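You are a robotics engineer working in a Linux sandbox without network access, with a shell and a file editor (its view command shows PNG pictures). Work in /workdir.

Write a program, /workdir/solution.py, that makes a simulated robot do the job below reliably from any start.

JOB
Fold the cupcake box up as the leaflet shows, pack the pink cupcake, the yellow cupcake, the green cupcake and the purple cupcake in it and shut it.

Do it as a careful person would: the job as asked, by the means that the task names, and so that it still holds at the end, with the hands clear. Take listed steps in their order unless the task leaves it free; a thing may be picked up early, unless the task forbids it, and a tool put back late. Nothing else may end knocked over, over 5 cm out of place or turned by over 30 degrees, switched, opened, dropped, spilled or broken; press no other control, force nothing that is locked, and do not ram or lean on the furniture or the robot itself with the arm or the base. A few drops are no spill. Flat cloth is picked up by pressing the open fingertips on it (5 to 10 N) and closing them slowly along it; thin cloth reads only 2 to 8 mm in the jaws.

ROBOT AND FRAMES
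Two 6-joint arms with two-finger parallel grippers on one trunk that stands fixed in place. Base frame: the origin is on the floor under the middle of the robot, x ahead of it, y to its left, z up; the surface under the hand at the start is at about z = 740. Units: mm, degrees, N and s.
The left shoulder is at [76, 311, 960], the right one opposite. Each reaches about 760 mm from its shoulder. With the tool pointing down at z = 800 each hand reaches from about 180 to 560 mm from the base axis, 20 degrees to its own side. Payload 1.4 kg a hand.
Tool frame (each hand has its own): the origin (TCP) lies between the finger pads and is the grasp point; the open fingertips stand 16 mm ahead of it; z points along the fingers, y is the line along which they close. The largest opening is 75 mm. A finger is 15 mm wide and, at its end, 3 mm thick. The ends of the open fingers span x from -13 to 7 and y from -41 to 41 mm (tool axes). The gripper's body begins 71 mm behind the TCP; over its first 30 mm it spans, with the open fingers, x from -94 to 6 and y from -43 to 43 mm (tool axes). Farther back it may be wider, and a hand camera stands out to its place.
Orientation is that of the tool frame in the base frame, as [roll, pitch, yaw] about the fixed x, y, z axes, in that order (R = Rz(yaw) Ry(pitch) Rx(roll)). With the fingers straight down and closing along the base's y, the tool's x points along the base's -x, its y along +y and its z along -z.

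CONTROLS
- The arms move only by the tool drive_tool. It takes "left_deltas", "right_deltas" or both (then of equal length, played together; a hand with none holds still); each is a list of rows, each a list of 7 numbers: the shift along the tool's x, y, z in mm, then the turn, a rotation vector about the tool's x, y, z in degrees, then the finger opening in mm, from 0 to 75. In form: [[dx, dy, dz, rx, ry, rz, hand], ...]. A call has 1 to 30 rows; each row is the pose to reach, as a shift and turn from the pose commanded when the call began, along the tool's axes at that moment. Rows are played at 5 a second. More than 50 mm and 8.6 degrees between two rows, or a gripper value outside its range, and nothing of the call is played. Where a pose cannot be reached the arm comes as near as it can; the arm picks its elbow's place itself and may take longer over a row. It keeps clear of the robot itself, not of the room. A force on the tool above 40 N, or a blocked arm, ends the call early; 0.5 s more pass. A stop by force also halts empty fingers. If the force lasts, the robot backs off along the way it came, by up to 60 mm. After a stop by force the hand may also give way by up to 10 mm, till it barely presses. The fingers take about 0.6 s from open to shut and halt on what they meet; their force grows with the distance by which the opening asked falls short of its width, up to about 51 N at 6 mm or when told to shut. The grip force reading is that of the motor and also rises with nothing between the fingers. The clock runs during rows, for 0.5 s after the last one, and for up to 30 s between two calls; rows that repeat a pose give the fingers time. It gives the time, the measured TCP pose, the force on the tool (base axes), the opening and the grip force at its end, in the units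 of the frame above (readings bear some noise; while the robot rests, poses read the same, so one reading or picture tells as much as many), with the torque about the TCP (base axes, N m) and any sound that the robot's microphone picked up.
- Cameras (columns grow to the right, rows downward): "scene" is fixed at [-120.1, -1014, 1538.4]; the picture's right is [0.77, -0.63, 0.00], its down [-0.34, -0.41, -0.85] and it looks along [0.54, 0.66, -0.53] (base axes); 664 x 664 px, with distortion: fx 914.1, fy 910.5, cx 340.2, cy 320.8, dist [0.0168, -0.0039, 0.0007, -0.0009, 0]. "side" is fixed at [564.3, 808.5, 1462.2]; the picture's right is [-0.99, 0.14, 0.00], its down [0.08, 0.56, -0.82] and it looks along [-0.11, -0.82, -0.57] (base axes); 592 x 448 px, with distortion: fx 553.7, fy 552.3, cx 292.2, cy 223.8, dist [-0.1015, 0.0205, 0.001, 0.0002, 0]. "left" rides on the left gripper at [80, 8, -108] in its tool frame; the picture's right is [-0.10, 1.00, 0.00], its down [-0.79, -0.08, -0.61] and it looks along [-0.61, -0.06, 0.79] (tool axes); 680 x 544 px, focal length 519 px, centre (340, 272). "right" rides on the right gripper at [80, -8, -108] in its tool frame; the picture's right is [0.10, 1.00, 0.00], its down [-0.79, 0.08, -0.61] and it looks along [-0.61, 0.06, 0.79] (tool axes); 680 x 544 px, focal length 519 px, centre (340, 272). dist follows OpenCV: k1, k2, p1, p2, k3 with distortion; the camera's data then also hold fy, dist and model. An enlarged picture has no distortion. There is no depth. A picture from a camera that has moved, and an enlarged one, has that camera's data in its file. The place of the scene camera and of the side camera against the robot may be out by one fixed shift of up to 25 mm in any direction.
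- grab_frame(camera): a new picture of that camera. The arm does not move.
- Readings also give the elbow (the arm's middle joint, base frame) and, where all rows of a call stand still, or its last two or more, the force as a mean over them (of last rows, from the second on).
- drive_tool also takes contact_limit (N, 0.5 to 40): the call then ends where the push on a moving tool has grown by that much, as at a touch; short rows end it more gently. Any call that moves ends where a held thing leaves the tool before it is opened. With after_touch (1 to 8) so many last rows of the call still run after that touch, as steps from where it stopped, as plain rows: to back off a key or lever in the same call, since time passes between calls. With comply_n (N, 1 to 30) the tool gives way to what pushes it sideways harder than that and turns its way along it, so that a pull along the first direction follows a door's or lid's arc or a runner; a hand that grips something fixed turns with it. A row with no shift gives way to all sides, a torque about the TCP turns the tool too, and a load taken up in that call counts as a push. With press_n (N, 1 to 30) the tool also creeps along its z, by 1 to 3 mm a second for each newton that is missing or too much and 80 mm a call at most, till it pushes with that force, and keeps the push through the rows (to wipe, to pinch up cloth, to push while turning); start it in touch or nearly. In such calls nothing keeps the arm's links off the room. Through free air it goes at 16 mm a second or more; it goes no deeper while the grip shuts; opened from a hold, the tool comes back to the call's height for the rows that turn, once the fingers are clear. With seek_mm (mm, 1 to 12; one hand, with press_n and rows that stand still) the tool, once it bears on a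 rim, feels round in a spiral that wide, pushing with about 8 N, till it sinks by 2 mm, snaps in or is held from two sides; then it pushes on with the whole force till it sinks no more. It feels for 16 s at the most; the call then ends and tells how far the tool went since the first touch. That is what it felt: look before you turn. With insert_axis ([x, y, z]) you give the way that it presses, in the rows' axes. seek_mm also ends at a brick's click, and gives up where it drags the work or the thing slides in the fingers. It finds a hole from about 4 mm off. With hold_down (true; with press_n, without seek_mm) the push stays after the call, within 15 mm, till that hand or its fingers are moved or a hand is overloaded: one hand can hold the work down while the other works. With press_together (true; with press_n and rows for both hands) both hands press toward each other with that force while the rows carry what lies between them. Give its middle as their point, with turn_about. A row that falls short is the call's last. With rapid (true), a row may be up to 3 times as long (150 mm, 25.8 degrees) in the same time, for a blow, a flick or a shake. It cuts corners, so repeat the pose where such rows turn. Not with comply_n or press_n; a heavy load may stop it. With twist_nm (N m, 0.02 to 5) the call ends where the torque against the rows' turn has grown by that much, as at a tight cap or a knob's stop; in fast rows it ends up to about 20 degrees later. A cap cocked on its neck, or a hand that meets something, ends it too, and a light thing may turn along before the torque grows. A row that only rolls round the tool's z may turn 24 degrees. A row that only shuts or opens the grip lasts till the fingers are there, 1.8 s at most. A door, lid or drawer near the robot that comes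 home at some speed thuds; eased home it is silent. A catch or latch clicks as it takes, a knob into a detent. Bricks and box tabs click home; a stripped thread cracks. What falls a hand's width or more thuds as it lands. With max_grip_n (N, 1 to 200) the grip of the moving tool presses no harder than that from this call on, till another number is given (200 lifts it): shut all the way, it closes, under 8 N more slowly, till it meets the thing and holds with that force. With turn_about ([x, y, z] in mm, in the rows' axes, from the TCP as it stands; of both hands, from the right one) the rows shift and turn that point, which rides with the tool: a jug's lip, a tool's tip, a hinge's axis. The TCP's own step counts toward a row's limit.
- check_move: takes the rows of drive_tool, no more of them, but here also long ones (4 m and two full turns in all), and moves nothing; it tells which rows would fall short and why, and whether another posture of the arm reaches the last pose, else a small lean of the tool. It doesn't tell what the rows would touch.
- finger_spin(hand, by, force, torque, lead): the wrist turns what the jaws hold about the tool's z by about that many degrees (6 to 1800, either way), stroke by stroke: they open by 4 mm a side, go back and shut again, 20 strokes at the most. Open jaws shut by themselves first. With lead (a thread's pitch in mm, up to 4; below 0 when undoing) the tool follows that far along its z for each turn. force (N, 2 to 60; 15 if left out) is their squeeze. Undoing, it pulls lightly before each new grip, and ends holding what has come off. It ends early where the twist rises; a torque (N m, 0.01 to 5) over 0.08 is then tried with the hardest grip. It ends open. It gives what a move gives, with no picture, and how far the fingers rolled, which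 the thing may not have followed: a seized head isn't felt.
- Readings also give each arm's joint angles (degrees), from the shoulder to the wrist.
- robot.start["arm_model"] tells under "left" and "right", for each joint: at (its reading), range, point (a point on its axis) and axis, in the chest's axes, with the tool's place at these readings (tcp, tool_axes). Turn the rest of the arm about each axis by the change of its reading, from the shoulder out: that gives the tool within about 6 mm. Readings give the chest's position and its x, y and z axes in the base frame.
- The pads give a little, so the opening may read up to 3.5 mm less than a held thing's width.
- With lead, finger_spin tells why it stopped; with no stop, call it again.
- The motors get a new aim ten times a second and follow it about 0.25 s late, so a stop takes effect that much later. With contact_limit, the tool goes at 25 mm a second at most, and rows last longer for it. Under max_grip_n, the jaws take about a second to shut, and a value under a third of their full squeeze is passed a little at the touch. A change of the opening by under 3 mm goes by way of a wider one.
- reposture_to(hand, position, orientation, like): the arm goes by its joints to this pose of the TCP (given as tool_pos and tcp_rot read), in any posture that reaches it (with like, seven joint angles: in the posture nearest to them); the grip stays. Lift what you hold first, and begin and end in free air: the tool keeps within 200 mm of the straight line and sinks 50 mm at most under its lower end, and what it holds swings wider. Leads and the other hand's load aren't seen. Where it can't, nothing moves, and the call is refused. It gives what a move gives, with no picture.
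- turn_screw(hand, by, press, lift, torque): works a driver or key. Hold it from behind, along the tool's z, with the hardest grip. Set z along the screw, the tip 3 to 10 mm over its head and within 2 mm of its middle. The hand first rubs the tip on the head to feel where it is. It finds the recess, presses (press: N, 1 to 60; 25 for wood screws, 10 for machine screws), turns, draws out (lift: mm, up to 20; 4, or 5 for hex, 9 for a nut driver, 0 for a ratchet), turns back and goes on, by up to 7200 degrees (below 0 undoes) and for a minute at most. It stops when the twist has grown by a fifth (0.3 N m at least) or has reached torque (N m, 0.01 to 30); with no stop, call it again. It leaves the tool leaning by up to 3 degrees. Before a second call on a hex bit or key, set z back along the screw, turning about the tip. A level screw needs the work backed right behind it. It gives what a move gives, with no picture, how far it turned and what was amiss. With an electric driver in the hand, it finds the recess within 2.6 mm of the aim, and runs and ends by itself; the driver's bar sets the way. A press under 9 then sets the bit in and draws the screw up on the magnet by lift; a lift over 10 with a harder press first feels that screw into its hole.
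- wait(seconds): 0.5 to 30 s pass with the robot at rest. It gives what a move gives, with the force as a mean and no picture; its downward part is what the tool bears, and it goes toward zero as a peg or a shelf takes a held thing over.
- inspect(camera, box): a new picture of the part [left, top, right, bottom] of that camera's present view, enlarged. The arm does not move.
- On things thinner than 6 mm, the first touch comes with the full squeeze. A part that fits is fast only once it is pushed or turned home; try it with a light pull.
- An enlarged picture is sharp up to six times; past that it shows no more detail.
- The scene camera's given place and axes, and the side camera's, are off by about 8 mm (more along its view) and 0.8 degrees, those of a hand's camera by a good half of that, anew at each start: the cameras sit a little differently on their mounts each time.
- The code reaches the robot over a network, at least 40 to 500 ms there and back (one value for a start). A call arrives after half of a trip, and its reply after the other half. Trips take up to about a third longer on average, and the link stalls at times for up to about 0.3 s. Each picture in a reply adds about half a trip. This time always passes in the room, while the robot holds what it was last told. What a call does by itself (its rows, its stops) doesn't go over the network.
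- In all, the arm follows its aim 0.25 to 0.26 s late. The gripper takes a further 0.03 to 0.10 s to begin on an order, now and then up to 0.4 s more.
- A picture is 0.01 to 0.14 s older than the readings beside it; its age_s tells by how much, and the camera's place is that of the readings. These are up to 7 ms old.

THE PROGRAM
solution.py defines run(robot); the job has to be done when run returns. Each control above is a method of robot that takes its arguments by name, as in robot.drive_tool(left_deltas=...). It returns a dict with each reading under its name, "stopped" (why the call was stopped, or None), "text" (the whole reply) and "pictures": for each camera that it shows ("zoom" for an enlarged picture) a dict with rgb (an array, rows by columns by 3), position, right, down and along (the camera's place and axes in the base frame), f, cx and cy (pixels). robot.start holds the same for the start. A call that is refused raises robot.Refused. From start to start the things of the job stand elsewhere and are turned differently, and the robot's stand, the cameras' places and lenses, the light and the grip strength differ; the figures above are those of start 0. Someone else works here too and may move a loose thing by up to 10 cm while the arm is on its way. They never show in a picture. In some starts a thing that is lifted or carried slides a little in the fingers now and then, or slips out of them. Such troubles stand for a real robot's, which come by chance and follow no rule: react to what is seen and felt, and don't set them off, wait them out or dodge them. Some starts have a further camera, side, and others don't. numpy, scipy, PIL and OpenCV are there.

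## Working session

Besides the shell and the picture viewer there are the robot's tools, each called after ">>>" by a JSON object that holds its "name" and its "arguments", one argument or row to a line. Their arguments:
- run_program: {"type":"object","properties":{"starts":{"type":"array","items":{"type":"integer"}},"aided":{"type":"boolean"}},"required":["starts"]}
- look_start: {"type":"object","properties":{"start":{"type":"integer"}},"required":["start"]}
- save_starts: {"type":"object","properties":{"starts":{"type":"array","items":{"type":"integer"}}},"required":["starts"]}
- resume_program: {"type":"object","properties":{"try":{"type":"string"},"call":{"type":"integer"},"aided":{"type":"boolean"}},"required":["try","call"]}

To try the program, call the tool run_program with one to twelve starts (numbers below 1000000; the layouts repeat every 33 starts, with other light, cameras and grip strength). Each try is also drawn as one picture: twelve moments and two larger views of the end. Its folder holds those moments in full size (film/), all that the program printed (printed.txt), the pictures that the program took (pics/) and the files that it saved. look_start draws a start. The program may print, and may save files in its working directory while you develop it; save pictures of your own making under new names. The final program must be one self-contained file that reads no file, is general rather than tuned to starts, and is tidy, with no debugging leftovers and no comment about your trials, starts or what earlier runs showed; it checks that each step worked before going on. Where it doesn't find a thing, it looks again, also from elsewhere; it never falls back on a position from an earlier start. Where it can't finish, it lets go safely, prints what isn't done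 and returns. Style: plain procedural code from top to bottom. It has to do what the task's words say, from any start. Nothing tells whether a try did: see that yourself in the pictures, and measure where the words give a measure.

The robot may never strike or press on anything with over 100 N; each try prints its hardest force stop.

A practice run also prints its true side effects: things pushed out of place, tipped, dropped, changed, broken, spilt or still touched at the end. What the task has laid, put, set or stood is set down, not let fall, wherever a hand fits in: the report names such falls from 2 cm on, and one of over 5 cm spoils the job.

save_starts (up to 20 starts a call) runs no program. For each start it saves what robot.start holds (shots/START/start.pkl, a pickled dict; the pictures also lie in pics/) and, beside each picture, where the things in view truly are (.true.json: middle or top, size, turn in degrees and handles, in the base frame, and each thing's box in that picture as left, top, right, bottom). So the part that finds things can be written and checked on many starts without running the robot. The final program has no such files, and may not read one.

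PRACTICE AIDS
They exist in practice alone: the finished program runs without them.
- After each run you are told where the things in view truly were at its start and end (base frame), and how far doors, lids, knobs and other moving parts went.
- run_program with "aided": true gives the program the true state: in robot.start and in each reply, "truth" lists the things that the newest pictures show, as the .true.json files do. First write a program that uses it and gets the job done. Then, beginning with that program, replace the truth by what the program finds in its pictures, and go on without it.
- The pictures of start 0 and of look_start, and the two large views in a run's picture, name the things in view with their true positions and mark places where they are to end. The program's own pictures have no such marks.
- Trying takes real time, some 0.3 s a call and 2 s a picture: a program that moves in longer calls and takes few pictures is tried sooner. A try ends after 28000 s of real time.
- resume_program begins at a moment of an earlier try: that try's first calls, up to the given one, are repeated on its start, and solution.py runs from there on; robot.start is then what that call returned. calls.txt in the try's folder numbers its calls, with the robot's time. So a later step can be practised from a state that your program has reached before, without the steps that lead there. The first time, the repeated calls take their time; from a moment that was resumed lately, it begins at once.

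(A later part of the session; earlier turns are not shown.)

View /workdir/pics/m.png

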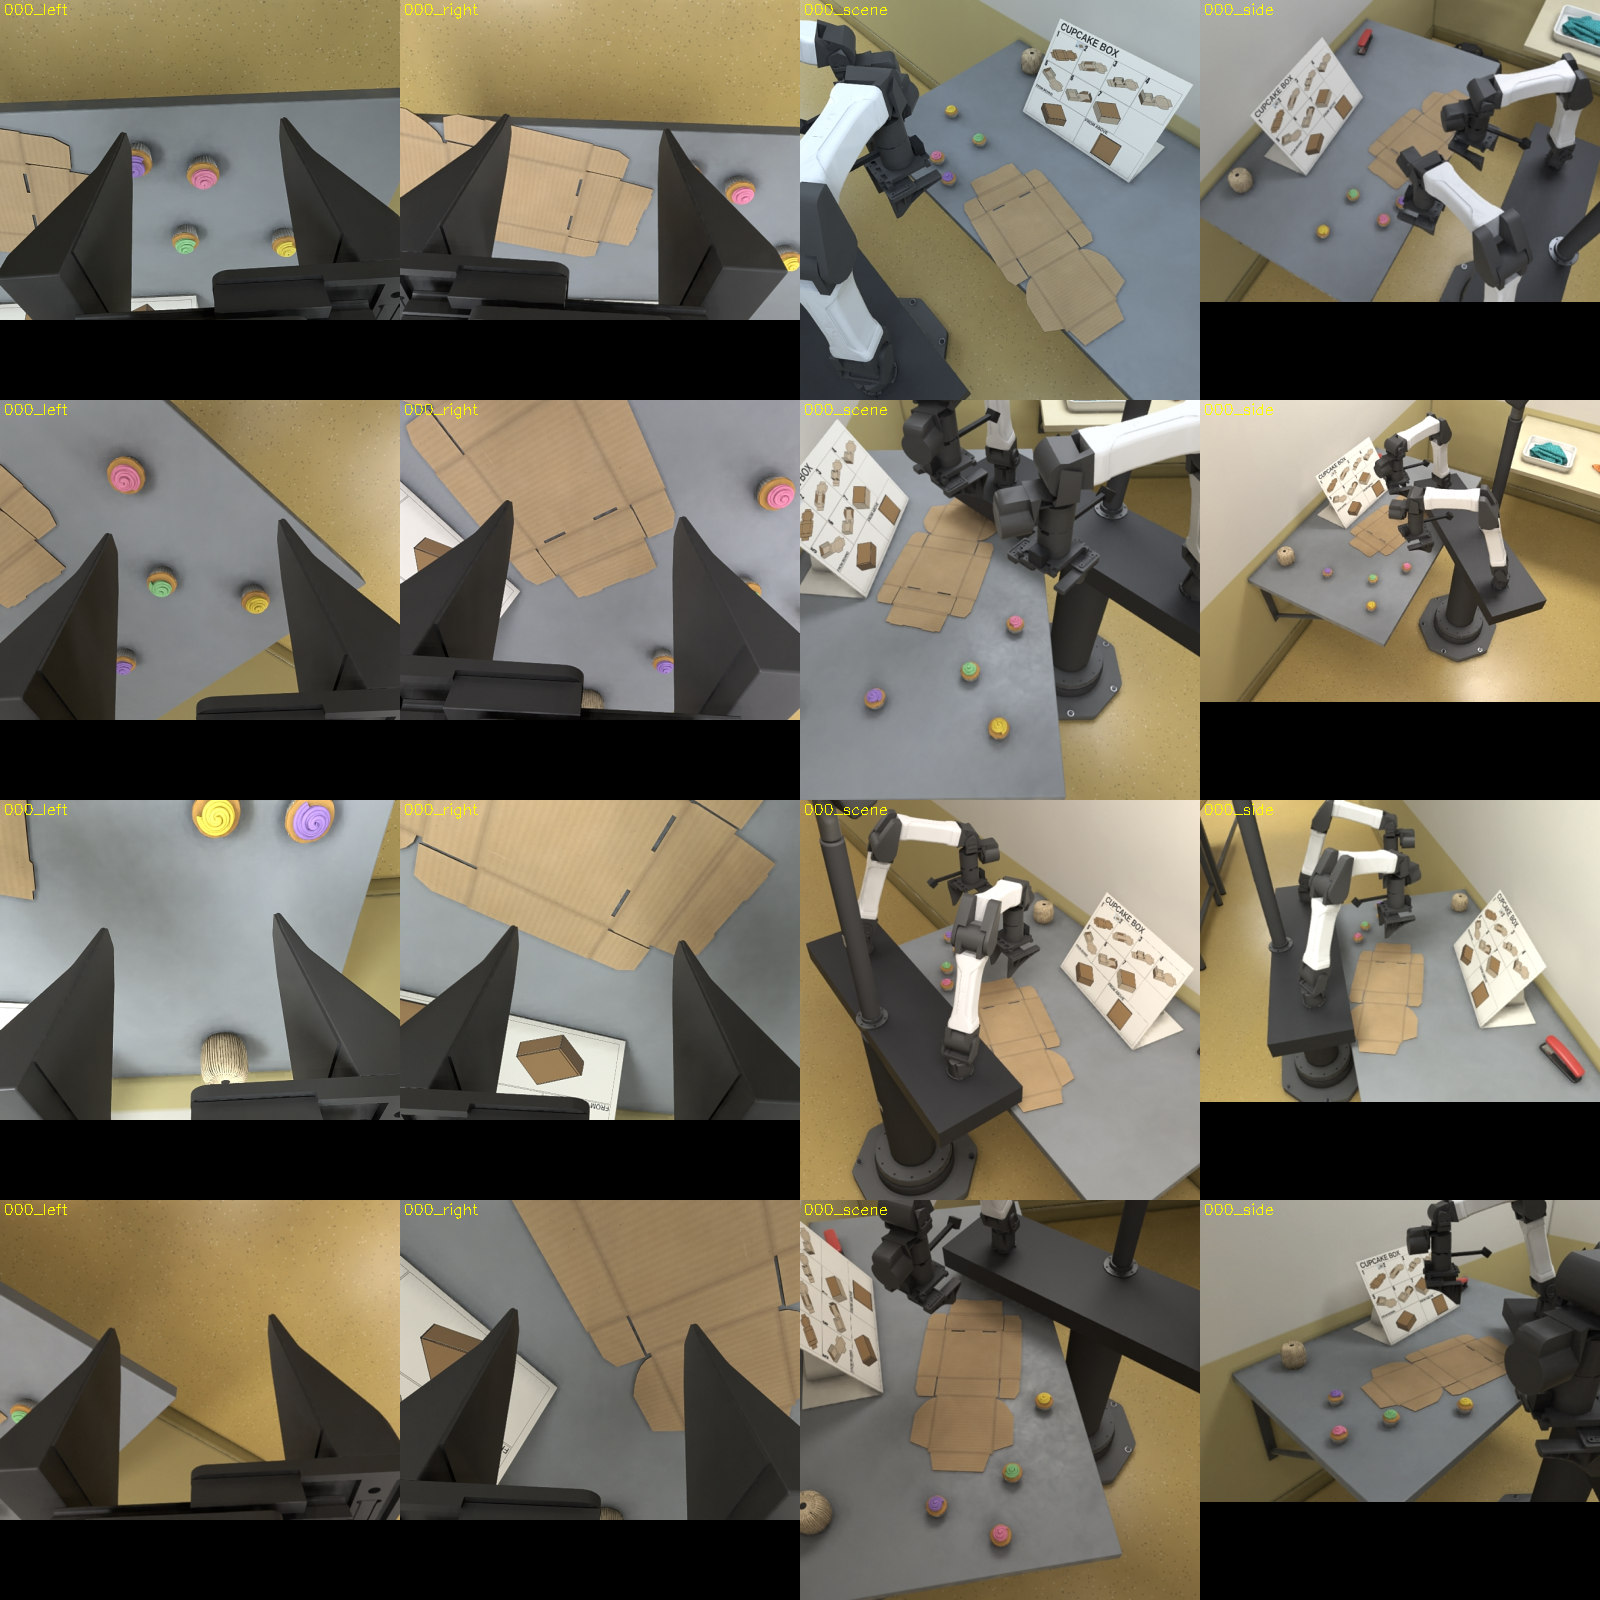

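```bash
cd /workdir; ls; wc -l src/*.py dev/*.py; cat mk.sh sl.sh; cat src/a_kin.py src/b_box.py src/c_arm.py
```

```text
__pycache__
dev
geo.py
mk.sh
mont.py
pics
runs
shots
sl.sh
solution.py
src
start0
summ.py
topv.py
   141 src/a_kin.py
    50 src/b_box.py
   167 src/c_arm.py
   216 src/d_see.py
   146 src/e_plan.py
   435 src/f_act.py
    76 src/f_cake.py
    11 dev/base0.py
    22 dev/col.py
    29 dev/e1.py
    34 dev/e10.py
    20 dev/e11.py
     8 dev/e12.py
    29 dev/e13.py
     5 dev/e14.py
    26 dev/e15.py
     9 dev/e16.py
     5 dev/e17.py
    27 dev/e2.py
    12 dev/e3.py
    14 dev/e4.py
    32 dev/e5.py
    14 dev/e6.py
    32 dev/e7.py
    20 dev/e8.py
     7 dev/e9.py
    26 dev/feas.py
    23 dev/feas2.py
    29 dev/feas3.py
     1 dev/g.py
    54 dev/h.py
   106 dev/kin.py
    74 dev/lid.py
    12 dev/off.py
     3 dev/t.py
    15 dev/t1.py
    13 dev/t2.py
    14 dev/t3.py
     6 dev/t4.py
     7 dev/t5.py
     4 dev/t6.py
     6 dev/t7.py
    31 dev/t_cal.py
    50 dev/t_cm.py
    44 dev/t_cm2.py
    30 dev/t_cm3.py
    16 dev/t_find.py
    15 dev/t_kin.py
    19 dev/v1.py
    46 dev/v2.py
    25 dev/v3.py
    42 dev/v4.py
    47 dev/x.py
   272 dev/x_act.py
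    49 dev/x_cal.py
   120 dev/xlib.py
  2786 total
#!/bin/bash
cd /workdir; cat src/[a-f]*.py dev/h.py "$@" dev/g.py > solution.py; python -m py_compile solution.py
#!/bin/bash
cd /workdir; d=$(ls -d runs/* | tail -${2:-1} | head -1); cat $d/log.txt | sed 's/\.0\b//g; s/\. / /g; s/\.\]/]/g; s/  */ /g; s/, /,/g; s/\[ /[/g; s/-0\b\([] ]\)/0\1/g' | cut -c1-${1:-170}
import math

import cv2
import numpy as np
from scipy import ndimage
from scipy.optimize import least_squares
from scipy.spatial.transform import Rotation

TABLE_Z = 740.0
X, Y, UP = np.eye(3)
SIDE = {"left": 1.0, "right": -1.0}
OTHER = {"left": "right", "right": "left"}


# ---------------------------------------------------------------- poses

def unit(v):
    v = np.asarray(v, float)
    return v / np.linalg.norm(v)


def rot(vector):
    """Rotation matrix of a rotation vector given in degrees."""
    return cv2.Rodrigues(np.radians(np.asarray(vector, float)))[0]


def rot_vector(R):
    return np.degrees(Rotation.from_matrix(R).as_rotvec())


def pose(R, p):
    T = np.zeros(np.shape(R)[:-2] + (4, 4))
    T[..., :3, :3], T[..., :3, 3], T[..., 3, 3] = R, p, 1.0
    return T


def shift(d):
    return pose(np.eye(3), d)


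def turn(point, vector):
    """The turn by a rotation vector about an axis through the point."""
    R = rot(vector)
    return pose(R, np.asarray(point, float) - R @ np.asarray(point, float))


def inverse(T):
    return pose(T[:3, :3].T, -T[:3, :3].T @ T[:3, 3])


def apply(T, points):
    return np.asarray(points, float) @ T[:3, :3].T + T[:3, 3]


def between(A, B, t):
    return pose(A[:3, :3] @ rot(t * rot_vector(A[:3, :3].T @ B[:3, :3])), A[:3, 3] * (1 - t) + B[:3, 3] * t)


def wrap(angle):
    return (angle + 180.0) % 360.0 - 180.0


def sin(angle):
    return math.sin(math.radians(angle))


def cos(angle):
    return math.cos(math.radians(angle))


def heading(angle):
    return X * cos(angle) + Y * sin(angle)


def bearing(v):
    return math.degrees(math.atan2(v[1], v[0]))


def tool(tip, along, camera):
    """The tool pose with the fingertips at tip, pointing along, and the camera on the given side."""
    z = unit(along)
    x = unit(np.asarray(camera, float) - z * (z @ camera))
    return pose(np.stack([x, np.cross(z, x), z], 1), np.asarray(tip, float) - 16.0 * z)


def tip_of(T):
    return T[..., :3, 3] + 16.0 * T[..., :3, 2]


# ---------------------------------------------------------------- the arms' geometry

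LOW = np.array([-148.0, -88.0, 2.0, -88.0, 2.0, -118.0])
HIGH = np.array([173.0, 118.0, 175.0, 88.0, 178.0, 118.0])


def shoulder(hand):
    return np.array([60.0, 300.0 * SIDE[hand], 960.0])


def joint_angles(hand, T):
    """Joint angles (elbow up) for a tool pose or an array of them; the elbow is straight where out of reach."""
    s = SIDE[hand]
    x, z = T[..., :3, 0], T[..., :3, 2]
    w = T[..., :3, 3] - 166.2 * z - 44.2 * x - shoulder(hand)
    azimuth = np.arctan2(w[..., 1], w[..., 0])
    radial = np.stack([np.cos(azimuth), np.sin(azimuth), 0 * azimuth], -1)
    pitch = np.arctan2((z * radial).sum(-1), z[..., 2]) % (2 * np.pi)
    r = np.hypot(w[..., 0], w[..., 1]) - 20.0 - 74.0 * np.sin(pitch)
    h = w[..., 2] - 74.0 * np.cos(pitch)
    elbow = np.arccos(np.clip((r * r + h * h - 264.0 ** 2 - 252.2 ** 2) / (2 * 264.0 * 252.2), -1, 1))
    lean = np.arctan2(r, h) - np.arctan2(252.2 * np.sin(elbow), 264.0 + 252.2 * np.cos(elbow))
    elbow = elbow + np.radians(13.75)
    swing = np.arcsin(np.clip((z * np.cross(UP, radial)).sum(-1), -1, 1))
    x0 = np.cos(pitch)[..., None] * radial - np.sin(pitch)[..., None] * UP
    roll = np.arctan2((x * np.cross(z, x0)).sum(-1), (x * x0).sum(-1))
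    return np.degrees(np.stack([-s * azimuth, lean, elbow, pitch - lean - elbow, s * swing + np.pi / 2, -s * roll], -1))


def chain(hand, q):
    """The tool pose for joint angles (or an array of them), with a point on each joint's axis and the axes."""
    s = SIDE[hand]
    q = np.moveaxis(np.radians(q), -1, 0)[..., None]
    radial = X * np.cos(q[0]) - s * Y * np.sin(q[0])
    lateral = Y * np.cos(q[0]) + s * X * np.sin(q[0])

    def leaning(angle):
        return radial * np.sin(angle) + UP * np.cos(angle)

    pitch, swing, roll = q[1] + q[2] + q[3], s * (q[4] - np.pi / 2), -s * q[5]
    root = shoulder(hand) + 20.0 * radial
    elbow = root + 264.0 * leaning(q[1])
    wrist = elbow + 252.2 * leaning(q[1] + q[2] - np.radians(13.75))
    swivel = wrist + 74.0 * leaning(pitch)
    x0 = leaning(pitch + np.pi / 2)
    y0 = lateral * np.cos(swing) - leaning(pitch) * np.sin(swing)
    z = leaning(pitch) * np.cos(swing) + lateral * np.sin(swing)
    x = x0 * np.cos(roll) + y0 * np.sin(roll)
    y = y0 * np.cos(roll) - x0 * np.sin(roll)
    return (pose(np.stack([x, y, z], -1), swivel + 166.2 * z + 44.2 * x),
            np.stack([root - 20.0 * radial, root, elbow, wrist, swivel, swivel], -2),
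            np.stack([0 * z - s * UP, lateral, lateral, lateral, -s * x0, -s * z], -2))


# ---------------------------------------------------------------- the box

CARD = 3.0


def box_panels():
    """Each panel's parent, a point of its crease, the way out from the crease and its outline, as it lies flat."""
    def symmetric(half):
        return half + [(-x, y) for x, y in half[::-1]]

    panels = {
        "base": (None, (0, 0), X, symmetric([(76.5, -81.5), (76.5, 81.5)])),
        "front": ("base", (0, -81.5), -Y, symmetric([(74.1, -134.7), (74.1, -81.5)])),
        "rim": ("front", (0, -134.7), -Y, symmetric([(74.1, -141.4), (74.1, -134.7)])),
        "inner": ("rim", (0, -141.4), -Y, symmetric([(24, -193.7), (26, -196.7), (58, -196.7), (60, -193.7),
                                                     (71.2, -193.7), (74.1, -141.4)])),
        "back": ("base", (0, 81.5), Y, symmetric([(74.1, 81.5), (74.1, 134.8)])),
        "lid": ("back", (0, 134.8), Y, symmetric([(72, 134.8), (72, 288)])),
        "flap": ("lid", (0, 288), Y, symmetric([(67.8, 288), (55.9, 333.5)]))}
    ear = [(80, 78), (128.1, 78), (128.1, 119), (118.3, 138.7), (80, 138.7)]
    wing = [(72, 140.8), (82, 143.2), (91, 149.4), (99.6, 159.2), (108.2, 172), (117.5, 190), (117.5, 264), (72, 282)]
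    for name, s in (("right", 1), ("left", -1)):
        def mirrored(outline, t=1):
            return [(s * x, t * y) for x, y in outline][::s * t]

        panels[name + " side"] = ("base", (s * 76.5, 0), s * X, mirrored([(76.5, -78), (130, -78), (130, 78), (76.5, 78)]))
        panels[name + " front ear"] = (name + " side", (s * 104, -78), -Y, mirrored(ear, -1))
        panels[name + " back ear"] = (name + " side", (s * 104, 78), Y, mirrored(ear))
        panels[name + " wing"] = ("lid", (s * 72, 227), s * X, mirrored(wing))
    return {name: {"parent": parent, "crease": np.array([*point, CARD / 2]), "out": out, "axis": np.cross(out, UP),
                   "outline": np.array([(x, y, CARD / 2) for x, y in outline])}
            for name, (parent, point, out, outline) in panels.items()}


PANELS = box_panels()


def place_pose(place):
    """The pose of the box's base for a place (x, y, turn) on the table."""
    return pose(rot(UP * place[2]), [place[0], place[1], TABLE_Z])


def folded(name, angles):
    """The pose that takes a panel from lying flat to where these crease angles put it."""
    panel = PANELS[name]
    if panel["parent"] is None:
        return np.eye(4)
    return folded(panel["parent"], angles) @ turn(panel["crease"], panel["axis"] * angles.get(name, 0.0))


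# ---------------------------------------------------------------- moving the arms

STIFFNESS = np.array([80.0, 80.0, 80.0, 10.0, 10.0, 10.0])  # N m per radian
OPEN = 75.0
NO_FORCE = np.zeros(3)
ARM = {}


class Trouble(Exception):
    """A step did not go as it should."""


def step(T, opening, force=NO_FORCE, finger=0.0):
    """A tool pose and opening, with the force to exert at the tips' middle or (finger +-1) at one tip."""
    return T, float(opening), np.asarray(force, float), float(finger)


def moved(B, steps):
    return [step(B @ T, opening, B[:3, :3] @ force, finger) for T, opening, force, finger in steps]


def read_pose(reading, hand):
    R = Rotation.from_euler("xyz", reading[hand + "_tcp_rot"], degrees=True).as_matrix()
    return pose(R, reading[hand + "_tool_pos"])


def camera_pose(picture):
    return pose(np.stack([picture["right"], picture["down"], picture["along"]], 1), picture["position"])


def start_arms(robot):
    for hand in SIDE:
        T = read_pose(robot.start, hand)
        mount = inverse(T) @ camera_pose(robot.start["pictures"][hand])
        ARM[hand] = {"aim": T, "step": step(T, OPEN), "reading": robot.start, "offsets": np.zeros(6),
                     "base": np.eye(4), "given mount": mount, "mount": mount, "fingers": None}


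def joints_at(hand, T):
    return joint_angles(hand, inverse(ARM[hand]["base"]) @ T)


def corrected(hand, T):
    """The true pose for a pose as it is read."""
    return ARM[hand]["base"] @ chain(hand, joint_angles(hand, T) + ARM[hand]["offsets"])[0]


# Balls (tool x, y, z) that cover the camera and the gripper, and the radii of these and of the arm's balls.
HULL = np.array([[88.0, 0.0, -118.0], [-44.0, 0.0, -115.0], [-80.0, 55.0, -80.0], [-80.0, -55.0, -80.0],
                 [-5.0, 35.0, -80.0], [-5.0, -35.0, -80.0], [-12.0, 0.0, -40.0]])
RADII = np.array([28.0, 42.0, 20.0, 20.0, 16.0, 16.0, 22.0, 58.0, 42.0, 48.0, 36.0, 42.0, 58.0, 42.0])


def arm_balls(hand, q):
    """The middles of the balls that cover an arm, from the hand to the shoulder."""
    T, points, axes = chain(hand, q)
    root, elbow, wrist, swivel = (points[..., i, :] for i in range(1, 5))
    knee = elbow * 0.75 + wrist * 0.25 + np.cross(wrist - elbow, axes[..., 2, :]) * 0.18
    links = [swivel + 38.0 * SIDE[hand] * axes[..., 4, :], swivel, wrist * 1.05 - elbow * 0.05, (wrist + knee) / 2,
             knee, elbow, elbow * 0.6 + root * 0.4]
    hull = HULL @ np.swapaxes(T[..., :3, :3], -1, -2) + T[..., None, :3, 3]
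    return np.concatenate([hull, np.stack(links, -2)], -2)


def joint_margin(hand, q):
    """How far joint angles are from their limits (degrees), and the arm from the robot's shoulder plate (in 2 mm)."""
    balls = arm_balls(hand, q)[..., :10, :]
    plate = np.hypot(np.maximum(balls[..., 0] - 165.0, 0.0), np.maximum(balls[..., 2] - 920.0, 0.0)) - RADII[:10]
    return np.minimum(np.minimum(q - LOW, HIGH - q).min(-1), np.minimum(q[..., 2] - 26.0, plate.min(-1)) / 2)


def reach_margin(hand, T):
    q = joints_at(hand, T)
    return np.minimum(joint_margin(hand, q), (arm_balls(hand, q)[..., 2] - RADII - TABLE_Z).min(-1))


def arms_gap(left, right):
    """The least distance between the arms, for two sets of their balls."""
    distances = np.linalg.norm(left.reshape(-1, len(RADII), 1, 1, 3) - right.reshape(-1, len(RADII), 3), axis=-1)
    return (distances - RADII[:, None, None] - RADII).min()


def tool_pose(hand):
    return corrected(hand, read_pose(ARM[hand]["reading"], hand))


def jaw_gap(hand):
    return ARM[hand]["reading"][hand + "_opening"]


def give(hand, target):
    """How far each joint gives way under the force of a step (or of arrays of steps)."""
    T, opening, force, finger = target
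    T, points, axes = chain(hand, joints_at(hand, T))
    contact = tip_of(T) + T[..., :3, 1] * np.asarray(finger * opening / 2)[..., None]
    return np.degrees((np.cross(axes, contact[..., None, :] - points) * force[..., None, :]).sum(-1) / 1000.0 / STIFFNESS)


def aim_for(hand, target):
    """The pose to command: the joints are springs, so a force is asked for by aiming beyond the contact."""
    return chain(hand, joints_at(hand, target[0]) + give(hand, target) - ARM[hand]["offsets"])[0]


def blend(a, b, t):
    return step(between(a[0], b[0], t), *(u * (1 - t) + v * t for u, v in zip(a[1:], b[1:])))


def drive_together(robot, plans, pace=1.0, rest=0, **options):
    """Takes each hand through its steps; pace 1 is as fast as rows may go, and rest rows follow at the end."""
    rows = [{hand: (ARM[hand]["aim"], ARM[hand]["step"]) for hand in plans}]
    for targets in zip(*plans.values()):
        last = rows[-1]
        moves = [inverse(last[hand][0]) @ aim_for(hand, target) for hand, target in zip(plans, targets)]
        size = max(max(np.linalg.norm(D[:3, 3]) / 42.0, np.linalg.norm(rot_vector(D[:3, :3])) / 7.2) for D in moves)
        count = math.ceil(max(size, 0.01) / pace)
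        for i in range(count):
            steps = {hand: blend(last[hand][1], target, (i + 1) / count) for hand, target in zip(plans, targets)}
            rows.append({hand: (aim_for(hand, steps[hand]), steps[hand]) for hand in plans})
    rows += [rows[-1]] * rest
    for first in range(1, len(rows), 24):
        part = rows[first:first + 24]
        for hand in plans:
            deltas = [(inverse(ARM[hand]["aim"]) @ row[hand][0], row[hand][1][1]) for row in part]
            options[hand + "_deltas"] = [[*D[:3, 3].tolist(), *rot_vector(D[:3, :3]).tolist(), opening] for D, opening in deltas]
            ARM[hand]["aim"], ARM[hand]["step"] = part[-1][hand]
        reading = robot.drive_tool(**options)
        for arm in ARM.values():
            arm["reading"] = reading
        if reading["stopped"] or "would meet" in reading["text"] or "out of reach" in reading["text"]:
            for hand, arm in ARM.items():
                arm["aim"], arm["step"] = read_pose(reading, hand), step(tool_pose(hand), arm["step"][1])
            raise Trouble("an arm was held up: %s" % (reading["stopped"] or "it fell short"))


def drive(robot, hand, steps, pace=1.0, rest=0, **options):
    drive_together(robot, {hand: steps}, pace, rest, **options)


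def raised(hand, T, height):
    """The pose with its tips at least this high, turned as far as the joints' limits demand."""
    for _ in range(3):
        T = shift(UP * max(0.0, TABLE_Z + height - tip_of(T)[2])) @ T
        T = ARM[hand]["base"] @ chain(hand, np.clip(joints_at(hand, T), LOW + [6, 6, 26, 6, 6, 6], HIGH - 6.0))[0]
    return T


def route(hand, start, end, height):
    """Poses from start up to a height, across by the joints, and to above end."""
    a, b = (joints_at(hand, raised(hand, T, height)) for T in (start, end))
    count = max(1, math.ceil(np.abs(b - a).max() / 20.0))
    return [raised(hand, ARM[hand]["base"] @ chain(hand, a + (b - a) * i / count)[0], height) for i in range(count + 1)]


def travel(robot, hand, target):
    T, opening = ARM[hand]["step"][:2]
    poses = route(hand, T, target[0], max(120.0, box_points(BOX["angles"])[:, 2].max() + 45.0))
    drive(robot, hand, [step(poses[0], opening)] + [step(P, target[1]) for P in poses[1:]] + [target])


def parked(hand):
    return step(tool([300.0, 430.0 * SIDE[hand], 1010.0], -UP, heading(180.0 - 20.0 * SIDE[hand])), OPEN)


def park(robot, hand):
    travel(robot, hand, parked(hand))
```

```bash
cd /workdir; cat src/d_see.py src/e_plan.py
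```

```text
# ---------------------------------------------------------------- pictures

CARD_COLOUR = np.array([0.47, 0.18])  # log(R/B) and log(R/G), against the grey table
CAST = {}


def view_of(picture, camera):
    """A picture without distortion, with its colours measured against grey, and its camera's true pose."""
    K = np.array([[picture["f"], 0, picture["cx"] - 0.5], [0, picture.get("fy", picture["f"]), picture["cy"] - 0.5], [0, 0, 1.0]])
    rgb = picture["rgb"]
    if picture.get("dist") is not None:
        rgb = cv2.undistort(rgb, K, np.asarray(picture["dist"], float))
    rgb = cv2.GaussianBlur(rgb.astype(np.float32), (0, 0), 0.8) + 2.0
    view = {"K": K, "C": camera_pose(picture), "value": rgb.mean(-1), "seen": np.ones(rgb.shape[:2], bool), "rgb": rgb}
    if camera in ARM:
        arm = ARM[camera]
        view["read"] = view["C"] @ inverse(arm["given mount"])
        view["C"] = corrected(camera, view["read"]) @ arm["mount"]
        if arm["fingers"] is not None:
            view["seen"] = ~arm["fingers"]
    colour = np.log(rgb[..., :1] / rgb[..., [2, 1]])
    if camera not in CAST:
        middle = cv2.warpPerspective(np.ones((100, 150), np.uint8), table_homography(view, (300, -450), 4.0), rgb.shape[1::-1])
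        grey = (np.abs(colour) < [0.27, 0.16]).all(-1) & (view["value"] > 75) & (view["value"] < 200)
        grey = grey & (middle > 0) if (grey & (middle > 0)).sum() > 1500 else grey
        CAST[camera] = np.median(colour[grey], axis=0) if grey.any() else np.zeros(2)
    view["colour"] = colour - CAST[camera].astype(np.float32)
    warm, red = view["colour"][..., 0], view["colour"][..., 1]
    view["card"] = (warm > 0.3) & (warm < 0.72) & (np.abs(red - 0.4 * warm) < 0.04) & (view["value"] > 35)
    return view


def grab(robot, camera):
    return view_of(robot.grab_frame(camera=camera)["pictures"][camera], camera)


def project(view, points, C=None):
    local = apply(inverse(view["C"] if C is None else C), points) @ view["K"].T
    return local[..., :2] / np.maximum(local[..., 2:], 1.0)


def table_homography(view, corner, cell, height=0.0):
    """Takes a map's column (along y) and row (along x) to the picture's pixels."""
    to_world = np.array([[0, cell, corner[0]], [cell, 0, corner[1]], [0, 0, TABLE_Z + height], [0, 0, 1.0]])
    return view["K"] @ inverse(view["C"])[:3] @ to_world


MAP_CORNER, MAP_CELL, MAP_SHAPE = np.array([-100.0, -900.0]), 4.0, (325, 425)


def from_above(view, image, height=0.0):
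    """An image of this view drawn on the map of the table; zero where the camera does not see."""
    H = table_homography(view, MAP_CORNER, MAP_CELL, height)
    rows, columns = np.indices(MAP_SHAPE)
    ahead = H[2, 0] * columns + H[2, 1] * rows + H[2, 2] > 50.0
    return ahead * cv2.warpPerspective(image.astype(np.float32) * view["seen"], H, MAP_SHAPE[::-1],
                                       flags=cv2.INTER_LINEAR | cv2.WARP_INVERSE_MAP)


def sample(image, pixels, outside=0.0):
    return ndimage.map_coordinates(image, [pixels[..., 1], pixels[..., 0]], order=1, cval=outside, output=float)


def find_blank(views, near=None, radius=60.0, turns=range(-180, 180, 4)):
    """The place where the flat blank's outline best fits the card in these views, and how well (1 at most)."""
    evidence = sum(from_above(v, 2.0 * v["card"] - (v["value"] > 65), CARD) for v in views)
    evidence = np.clip(evidence, -1, 1).astype(np.float32)
    allowed = np.ones(MAP_SHAPE, bool)
    if near is not None:
        allowed = np.linalg.norm(np.indices(MAP_SHAPE).transpose(1, 2, 0) * MAP_CELL + MAP_CORNER - near[:2], axis=-1) < radius
    best = (-1.0, None)
    for angle in turns:
        shape = np.zeros((191, 191), np.uint8)
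        for panel in PANELS.values():
            cells = (panel["outline"] @ rot(UP * angle).T)[:, 1::-1] / MAP_CELL + 95
            cv2.fillPoly(shape, [np.round(cells * 16).astype(np.int32)], 1, shift=4)
        inner = shape - cv2.erode(shape, np.ones((13, 13), np.uint8)) * 0.7
        template = (inner - (cv2.dilate(shape, np.ones((11, 11), np.uint8)) - shape)).astype(np.float32)
        score = cv2.filter2D(evidence, -1, template, borderType=cv2.BORDER_CONSTANT) * allowed / np.abs(template).sum()
        cell = np.unravel_index(score.argmax(), MAP_SHAPE)
        if score[cell] > best[0]:
            best = (score[cell], np.array([*(MAP_CORNER + MAP_CELL * np.array(cell)), angle]))
    return best[1], best[0]


def panel_edges(panel, spacing=4.0):
    """Points along a flat panel's outline, and the way out at each."""
    points, normals = [], []
    for a, b in zip(panel["outline"], np.roll(panel["outline"], -1, 0)):
        length = np.linalg.norm(b - a)
        for along in np.arange(3.0, length - 2.5, spacing) if length > 9 else []:
            points.append(a + (b - a) * along / length)
            normals.append(np.cross(b - a, UP) / length)
    return np.array(points).reshape(-1, 3), np.array(normals).reshape(-1, 3)


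EDGES = {name: panel_edges(panel) for name, panel in PANELS.items()}


def silhouette(view, place, angles):
    mask = np.zeros(view["value"].shape, np.uint8)
    for name, panel in PANELS.items():
        corners = np.vstack([panel["outline"] + UP * CARD / 2, panel["outline"] - UP * CARD / 2])
        pixels = project(view, apply(place_pose(place) @ folded(name, angles), corners))
        cv2.fillConvexPoly(mask, cv2.convexHull(np.round(np.clip(pixels, -3000, 3000) * 16).astype(np.int32)), 1, shift=4)
    return mask


def outline_matches(view, place, angles, reach):
    """Points of the box's silhouette, each with the pixel, within reach, where card gives way to table."""
    mask = silhouette(view, place, angles)
    warmth = view["rgb"][..., 0] - view["rgb"][..., 2]
    span = np.arange(-reach - 3, reach + 3.1, 0.5)
    matches, expected = {}, 0
    for name, (points, normals) in EDGES.items():
        T = place_pose(place) @ folded(name, angles)
        pixels = project(view, apply(T, points))
        along = project(view, apply(T, points + np.cross(UP, normals))) - pixels
        across = along[:, ::-1] * [1, -1] / np.maximum(np.linalg.norm(along, axis=1, keepdims=True), 1e-6)
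        across *= np.where(sample(mask, pixels + 7 * across) > sample(mask, pixels - 7 * across), -1, 1)[:, None]
        outward = ((project(view, apply(T, points + UP)) - pixels) * across).sum(1)
        points = points + np.sign(outward)[:, None] * UP * CARD / 2
        pixels = project(view, apply(T, points))
        line = pixels[:, None] + span[None, :, None] * across[:, None]
        free = (sample(mask, pixels[:, None] + np.linspace(3, max(reach, 9), 4)[None, :, None] * across[:, None]).max(1) < 0.5)
        free &= sample(view["seen"], line[:, ::4]).min(1) > 0.99
        if not free.any():
            continue
        line, points, pixels, across = line[free], points[free], pixels[free], across[free]
        profile = sample(warmth, line)
        fall = (profile[:, :-4] - profile[:, 4:])[:, 4:-4]
        fall *= (sample(view["card"], line)[:, :-12] > 0.5) & (sample(view["colour"][..., 0], line)[:, 12:] < 0.25)
        peak = np.clip(fall.argmax(1), 1, fall.shape[1] - 2)
        before, top, after = (fall[np.arange(len(peak)), peak + i] for i in (-1, 0, 1))
        offset = span[6:-6][peak] + np.clip(0.25 * (before - after) / np.minimum(before - 2 * top + after, -1e-6), -0.25, 0.25)
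        good = top > 7
        matches[name] = (points[good], (pixels + offset[:, None] * across)[good], across[good])
        expected += free.sum()
    return matches, expected


def outline_errors(view, matches, place, angles, C):
    B = place_pose(place)
    return np.concatenate([np.zeros(0)] + [((project(view, apply(B @ folded(name, angles), points), C) - pixels) * across).sum(1)
                                           for name, (points, pixels, across) in matches.items()])


def fit_camera(view, place):
    """Moves the view's camera till the flat blank fits its picture. Returns the matches, or None if it does not fit."""
    for reach in (30, 18, 9, 5, 3):
        matches, expected = outline_matches(view, place, {}, reach)

        def errors(x):
            C = view["C"] @ pose(rot(x[:3]), x[3:])
            return np.r_[outline_errors(view, matches, place, {}, C), x[:3] * 0.5, x[3:] * 0.1]

        fit = least_squares(errors, np.zeros(6), loss="cauchy", f_scale=max(reach / 8, 0.6))
        view["C"] = view["C"] @ pose(rot(fit.x[:3]), fit.x[3:])
    close = (np.abs(fit.fun[:-6]) < 1.0).sum()
    return matches if close > max(70, 0.55 * expected) else None


def find_fingers(views):
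    """The mask of a hand's own open fingers, dark in all its views, and the pixels of their tips."""
    relative = np.max([v["value"] / np.median(v["value"][:180]) for v in views], axis=0)
    dark = ndimage.binary_opening(relative < 0.62, iterations=2)
    mask, tips = np.zeros(dark.shape, np.uint8), []
    for left, right in ((0, 340), (340, 680)):
        labels = ndimage.label(dark[110:420, left:right])[0]
        if not labels.any():
            return None, None
        rows, columns = np.nonzero(labels == np.bincount(labels.ravel())[1:].argmax() + 1)
        pixels = np.stack([columns + left, rows + 110], 1)
        cv2.fillConvexPoly(mask, cv2.convexHull(np.vstack([pixels, [[left * 2, 420]]]).astype(np.int32)), 1)
        tips.append([pixels[rows <= rows.min() + 3, 0].mean(), rows.min() + 109.5])
    mask[410:] = 1
    return ndimage.binary_dilation(mask, iterations=5), np.array(tips)


def calibrate(sightings, tips, place):
    """Fits each arm's joint offsets, base and camera mount, and the blank's place, to fitted views of the blank."""
    spread = np.array([2.0] * 6 + [0.4] * 3 + [3.5] * 3 + [0.5] * 3 + [8.0, 8.0, 4.0])

    def errors(x):
        out = [x[:36]]
        for hand, values in zip(SIDE, x[:36].reshape(2, 18) * spread):
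            arm = ARM[hand]
            arm["offsets"] = values[:6]
            arm["mount"] = arm["given mount"] @ pose(rot(values[6:9]), values[9:12])
            arm["base"] = shift(values[15:]) @ turn(shoulder(hand), values[12:15])
            for view, seen_from in sightings[hand]:
                T = place_pose(place + x[36:]) @ seen_from @ inverse(arm["mount"])
                model = corrected(hand, view["read"])
                out += [(tip_of(T) - tip_of(model)) / 1.5, rot_vector(T[:3, :3] @ model[:3, :3].T) / 0.35]
            if tips[hand] is not None:
                pixels = project(sightings[hand][0][0], [[6.5, -39.0, 16.0], [6.5, 39.0, 16.0]], arm["mount"])
                out.append((pixels - tips[hand]).ravel() / 2.0)
        return np.concatenate(out)

    x = least_squares(errors, np.zeros(39), loss="soft_l1", f_scale=2.0, max_nfev=25).x
    errors(x)
    return place + x[36:]


def viewpoints(hand, target, distance):
    """Reachable tool poses whose camera sees the target above the fingers."""
    poses = []
    for angle in range(-180, 180, 20):
        for pitch in (-20, 0, 20):
            for roll in (-25, 0, 25):
                T = pose(rot(UP * angle) @ rot(X * roll) @ rot(Y * pitch) @ tool(NO_FORCE, -UP, X)[:3, :3], NO_FORCE)
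                poses.append(shift(target - apply(T @ ARM[hand]["mount"], distance * unit([0.0, -0.27, 1.0]))) @ T)
    poses = np.array(poses)
    return poses[reach_margin(hand, poses) > 8.0]


# ---------------------------------------------------------------- choosing where and how to work

# A motion is a list of phases, a phase a list of steps, all in the frame of the box's base.
# A task is a list of the motions that one hand could do, or two such lists: the worker's and the helper's.

BOX = {"place": None, "angles": {}}
MAP = {}
CAKES = {}  # where each cupcake that is not yet packed or in the hand stands
CAKE = 22.0  # a cupcake is about a ball of this radius


def map_value(name, points):
    return sample(MAP[name], ((points[..., :2] - MAP_CORNER) / MAP_CELL)[..., ::-1], -50.0)


def stacked(motions):
    rows = [[s for phase in motion for s in phase] for motion in motions]
    return [np.array([[s[i] for s in row] for row in rows]) for i in range(4)] + [sum(map(len, motions[0][:5]))]


def ease(hand, stack, B):
    """For each motion, how far it stays from all that limits the arm, and the balls of the arm along it."""
    T, force = B @ stack[0], stack[2] @ B[:3, :3].T
    q = joints_at(hand, T)
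    margin = np.minimum(q - LOW, HIGH - q).min((-1, -2))
    margin = np.minimum(margin, (q[..., 2].min(-1) - 26.0) / 2)
    balls = np.zeros((len(q), 2 * q.shape[1], len(RADII), 3))
    near = margin > 0
    if near.any():
        q, bend = q[near], give(hand, (T[near], stack[1][near], force[near], stack[3][near]))
        q = np.concatenate([q, q + bend - ARM[hand]["offsets"]], 1)
        balls[near] = arm_balls(hand, q)
        true = balls[near][:, :T.shape[1]]
        room = np.minimum(true[..., 2] - TABLE_Z, map_value("tall", true) + 0.4 * (true[..., 2] - TABLE_Z) - 20.0) - RADII
        for cake in CAKES.values():
            room = np.minimum(room, np.linalg.norm(true - cake - UP * CAKE, axis=-1) - RADII - CAKE)
        strain = np.abs(bend).max((-1, -2))
        margin[near] = np.min([joint_margin(hand, q).min(-1), room.min((-1, -2)), 4.0 * (15.0 - strain)], axis=0).clip(max=16.0) - 0.1 * strain
    return margin, balls[:, np.arange(balls.shape[1]) % T.shape[1] < stack[4]]


def best_way(stacks, B, workers):
    """The margin, the worker and the motion of each hand that suit a task best with the box at B."""
    best = (-99.0, None, None)
    for worker in workers:
        margin, balls = ease(worker, stacks[0], B)
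        if len(stacks) == 1 or margin.max() <= max(best[0], 0.0):
            best = max(best, (margin.max() - 50.0 * (len(stacks) - 1), worker, [margin.argmax()]), key=lambda way: way[0])
            continue
        other, other_balls = ease(OTHER[worker], stacks[1], B)
        for i in np.argsort(-margin)[:6]:
            for j in np.argsort(-other):
                if min(margin[i], other[j]) <= max(best[0], 0.0):
                    break
                gap = arms_gap(balls[i], other_balls[j]) / 3.0 - 10.0
                best = max(best, (min(margin[i], other[j], gap), worker, [i, j]), key=lambda way: way[0])
    return best


def box_points(angles, names=PANELS):
    return np.vstack([apply(folded(name, angles), PANELS[name]["outline"]) for name in names])


def box_room(places, resting=np.zeros((0, 3))):
    """For each place, how far the box is from other things, and it and the resting points from the table's edge."""
    places = np.asarray(places, float)
    turns = np.exp(1j * np.radians(places[..., 2:]))

    def at(points):
        spots = (points[:, 0] + 1j * points[:, 1]) * turns + places[..., :1] + 1j * places[..., 1:2]
        return np.stack([spots.real, spots.imag], -1)

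    points = at(np.vstack([box_points(BOX["angles"]), [[x, y, 0] for x in (-72, 0, 72) for y in range(-50, 300, 40)]]))
    reach = 570.0 - np.hypot(places[..., 0] - 60.0, np.abs(places[..., 1]) - 300.0)
    clear = map_value("tall", points)
    for cake in CAKES.values():
        clear = np.minimum(clear, np.hypot(points[..., 0] - cake[0], points[..., 1] - cake[1]) - CAKE)
    return np.min([clear.min(-1) - 15.0, points[..., 0].min(-1) - 130.0, reach,
                   map_value("table", at(np.vstack([resting, [[-30, -20, 0], [30, -20, 0], [0, 110, 0]]]))).min(-1) - 10.0], axis=0)


GRID_CORNER, GRID_STEP = np.array([240.0, -480.0, 0.0]), np.array([40.0, 40.0, 15.0])
GRID = np.indices((11, 22, 24)).transpose(1, 2, 3, 0) * GRID_STEP + GRID_CORNER


def way_length(a, b):
    return np.linalg.norm((b - a) * [1, 1, 3], axis=-1)


def way_to(goal, room):
    """The places through which the box can slide to the goal, with one corner at most; None if there is no way."""
    here = BOX["place"]

    def free(a, b, shares):
        cells = (a[..., None, :] + (b - a)[..., None, :] * shares[:, None] - GRID_CORNER) / GRID_STEP
        cells[..., 2] %= 24
        return ndimage.map_coordinates(room, np.moveaxis(cells, -1, 0), order=1, mode="nearest").min(-1)

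    least = min(free(here, here, np.zeros(1)) - 2.0, 0.0)
    corners = np.vstack([here, GRID[room[..., :24] > 0]])
    corners[:, 2] = here[2] + wrap(corners[:, 2] - here[2])
    goals = np.column_stack([np.tile(goal[:2], (len(corners), 1)), corners[:, 2] + wrap(goal[2] - corners[:, 2])])
    shares = np.linspace(0.0, 1.0, 13)
    good = np.minimum(free(here, corners, shares), free(corners, goals, shares)) >= least
    if not good.any():
        return None
    i = np.where(good, way_length(here, corners) + way_length(corners, goals) + 100.0 * (np.arange(len(good)) > 0), np.inf).argmin()
    return [corners[i], goals[i]]


def best_place(tasks, resting, suits=None):
    """The way to the nearest place where each of these tasks is easy; None if there is none."""
    here = BOX["place"]
    stacks = [[stacked(motions) for motions in task] for task in tasks]
    room = box_room(GRID).clip(max=30.0)
    room = np.concatenate([room, room[..., :1]], -1)
    places = np.vstack([here, GRID[box_room(GRID, resting) > 0]])
    places[:, 2] = here[2] + wrap(places[:, 2] - here[2])
    costs = way_length(here, places) / 120.0 + 2.0
    costs[0] = 0.0 if box_room(here, resting) > -10 else 50.0
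    if suits is not None:
        costs += 50.0 * ~suits(places)
    best = (-30.0, None)
    for i in np.argsort(costs):
        if 12.0 - costs[i] < best[0]:
            break
        merit = 12.0
        for stack in stacks:
            if merit - costs[i] > best[0] and merit > 0:
                merit = min(merit, best_way(stack, place_pose(places[i]), SIDE)[0])
        if merit > 2.0 and merit - costs[i] > best[0]:
            way = way_to(places[i], room) if i else []
            best = best if way is None else (merit - costs[i], way)
    return best[1]


def prepare(task, workers=SIDE):
    """The worker and the motions, in the robot's frame, for a task with the box where it is."""
    B = place_pose(BOX["place"])
    margin, worker, chosen = best_way([stacked(motions) for motions in task], B, workers)
    log("   way", worker, [int(i) for i in chosen or []], "margin %.0f" % margin)
    if margin < 0:
        raise Trouble("the box is out of reach")
    return (worker, *([moved(B, phase) for phase in motions[i]] for motions, i in zip(task, chosen)))
```

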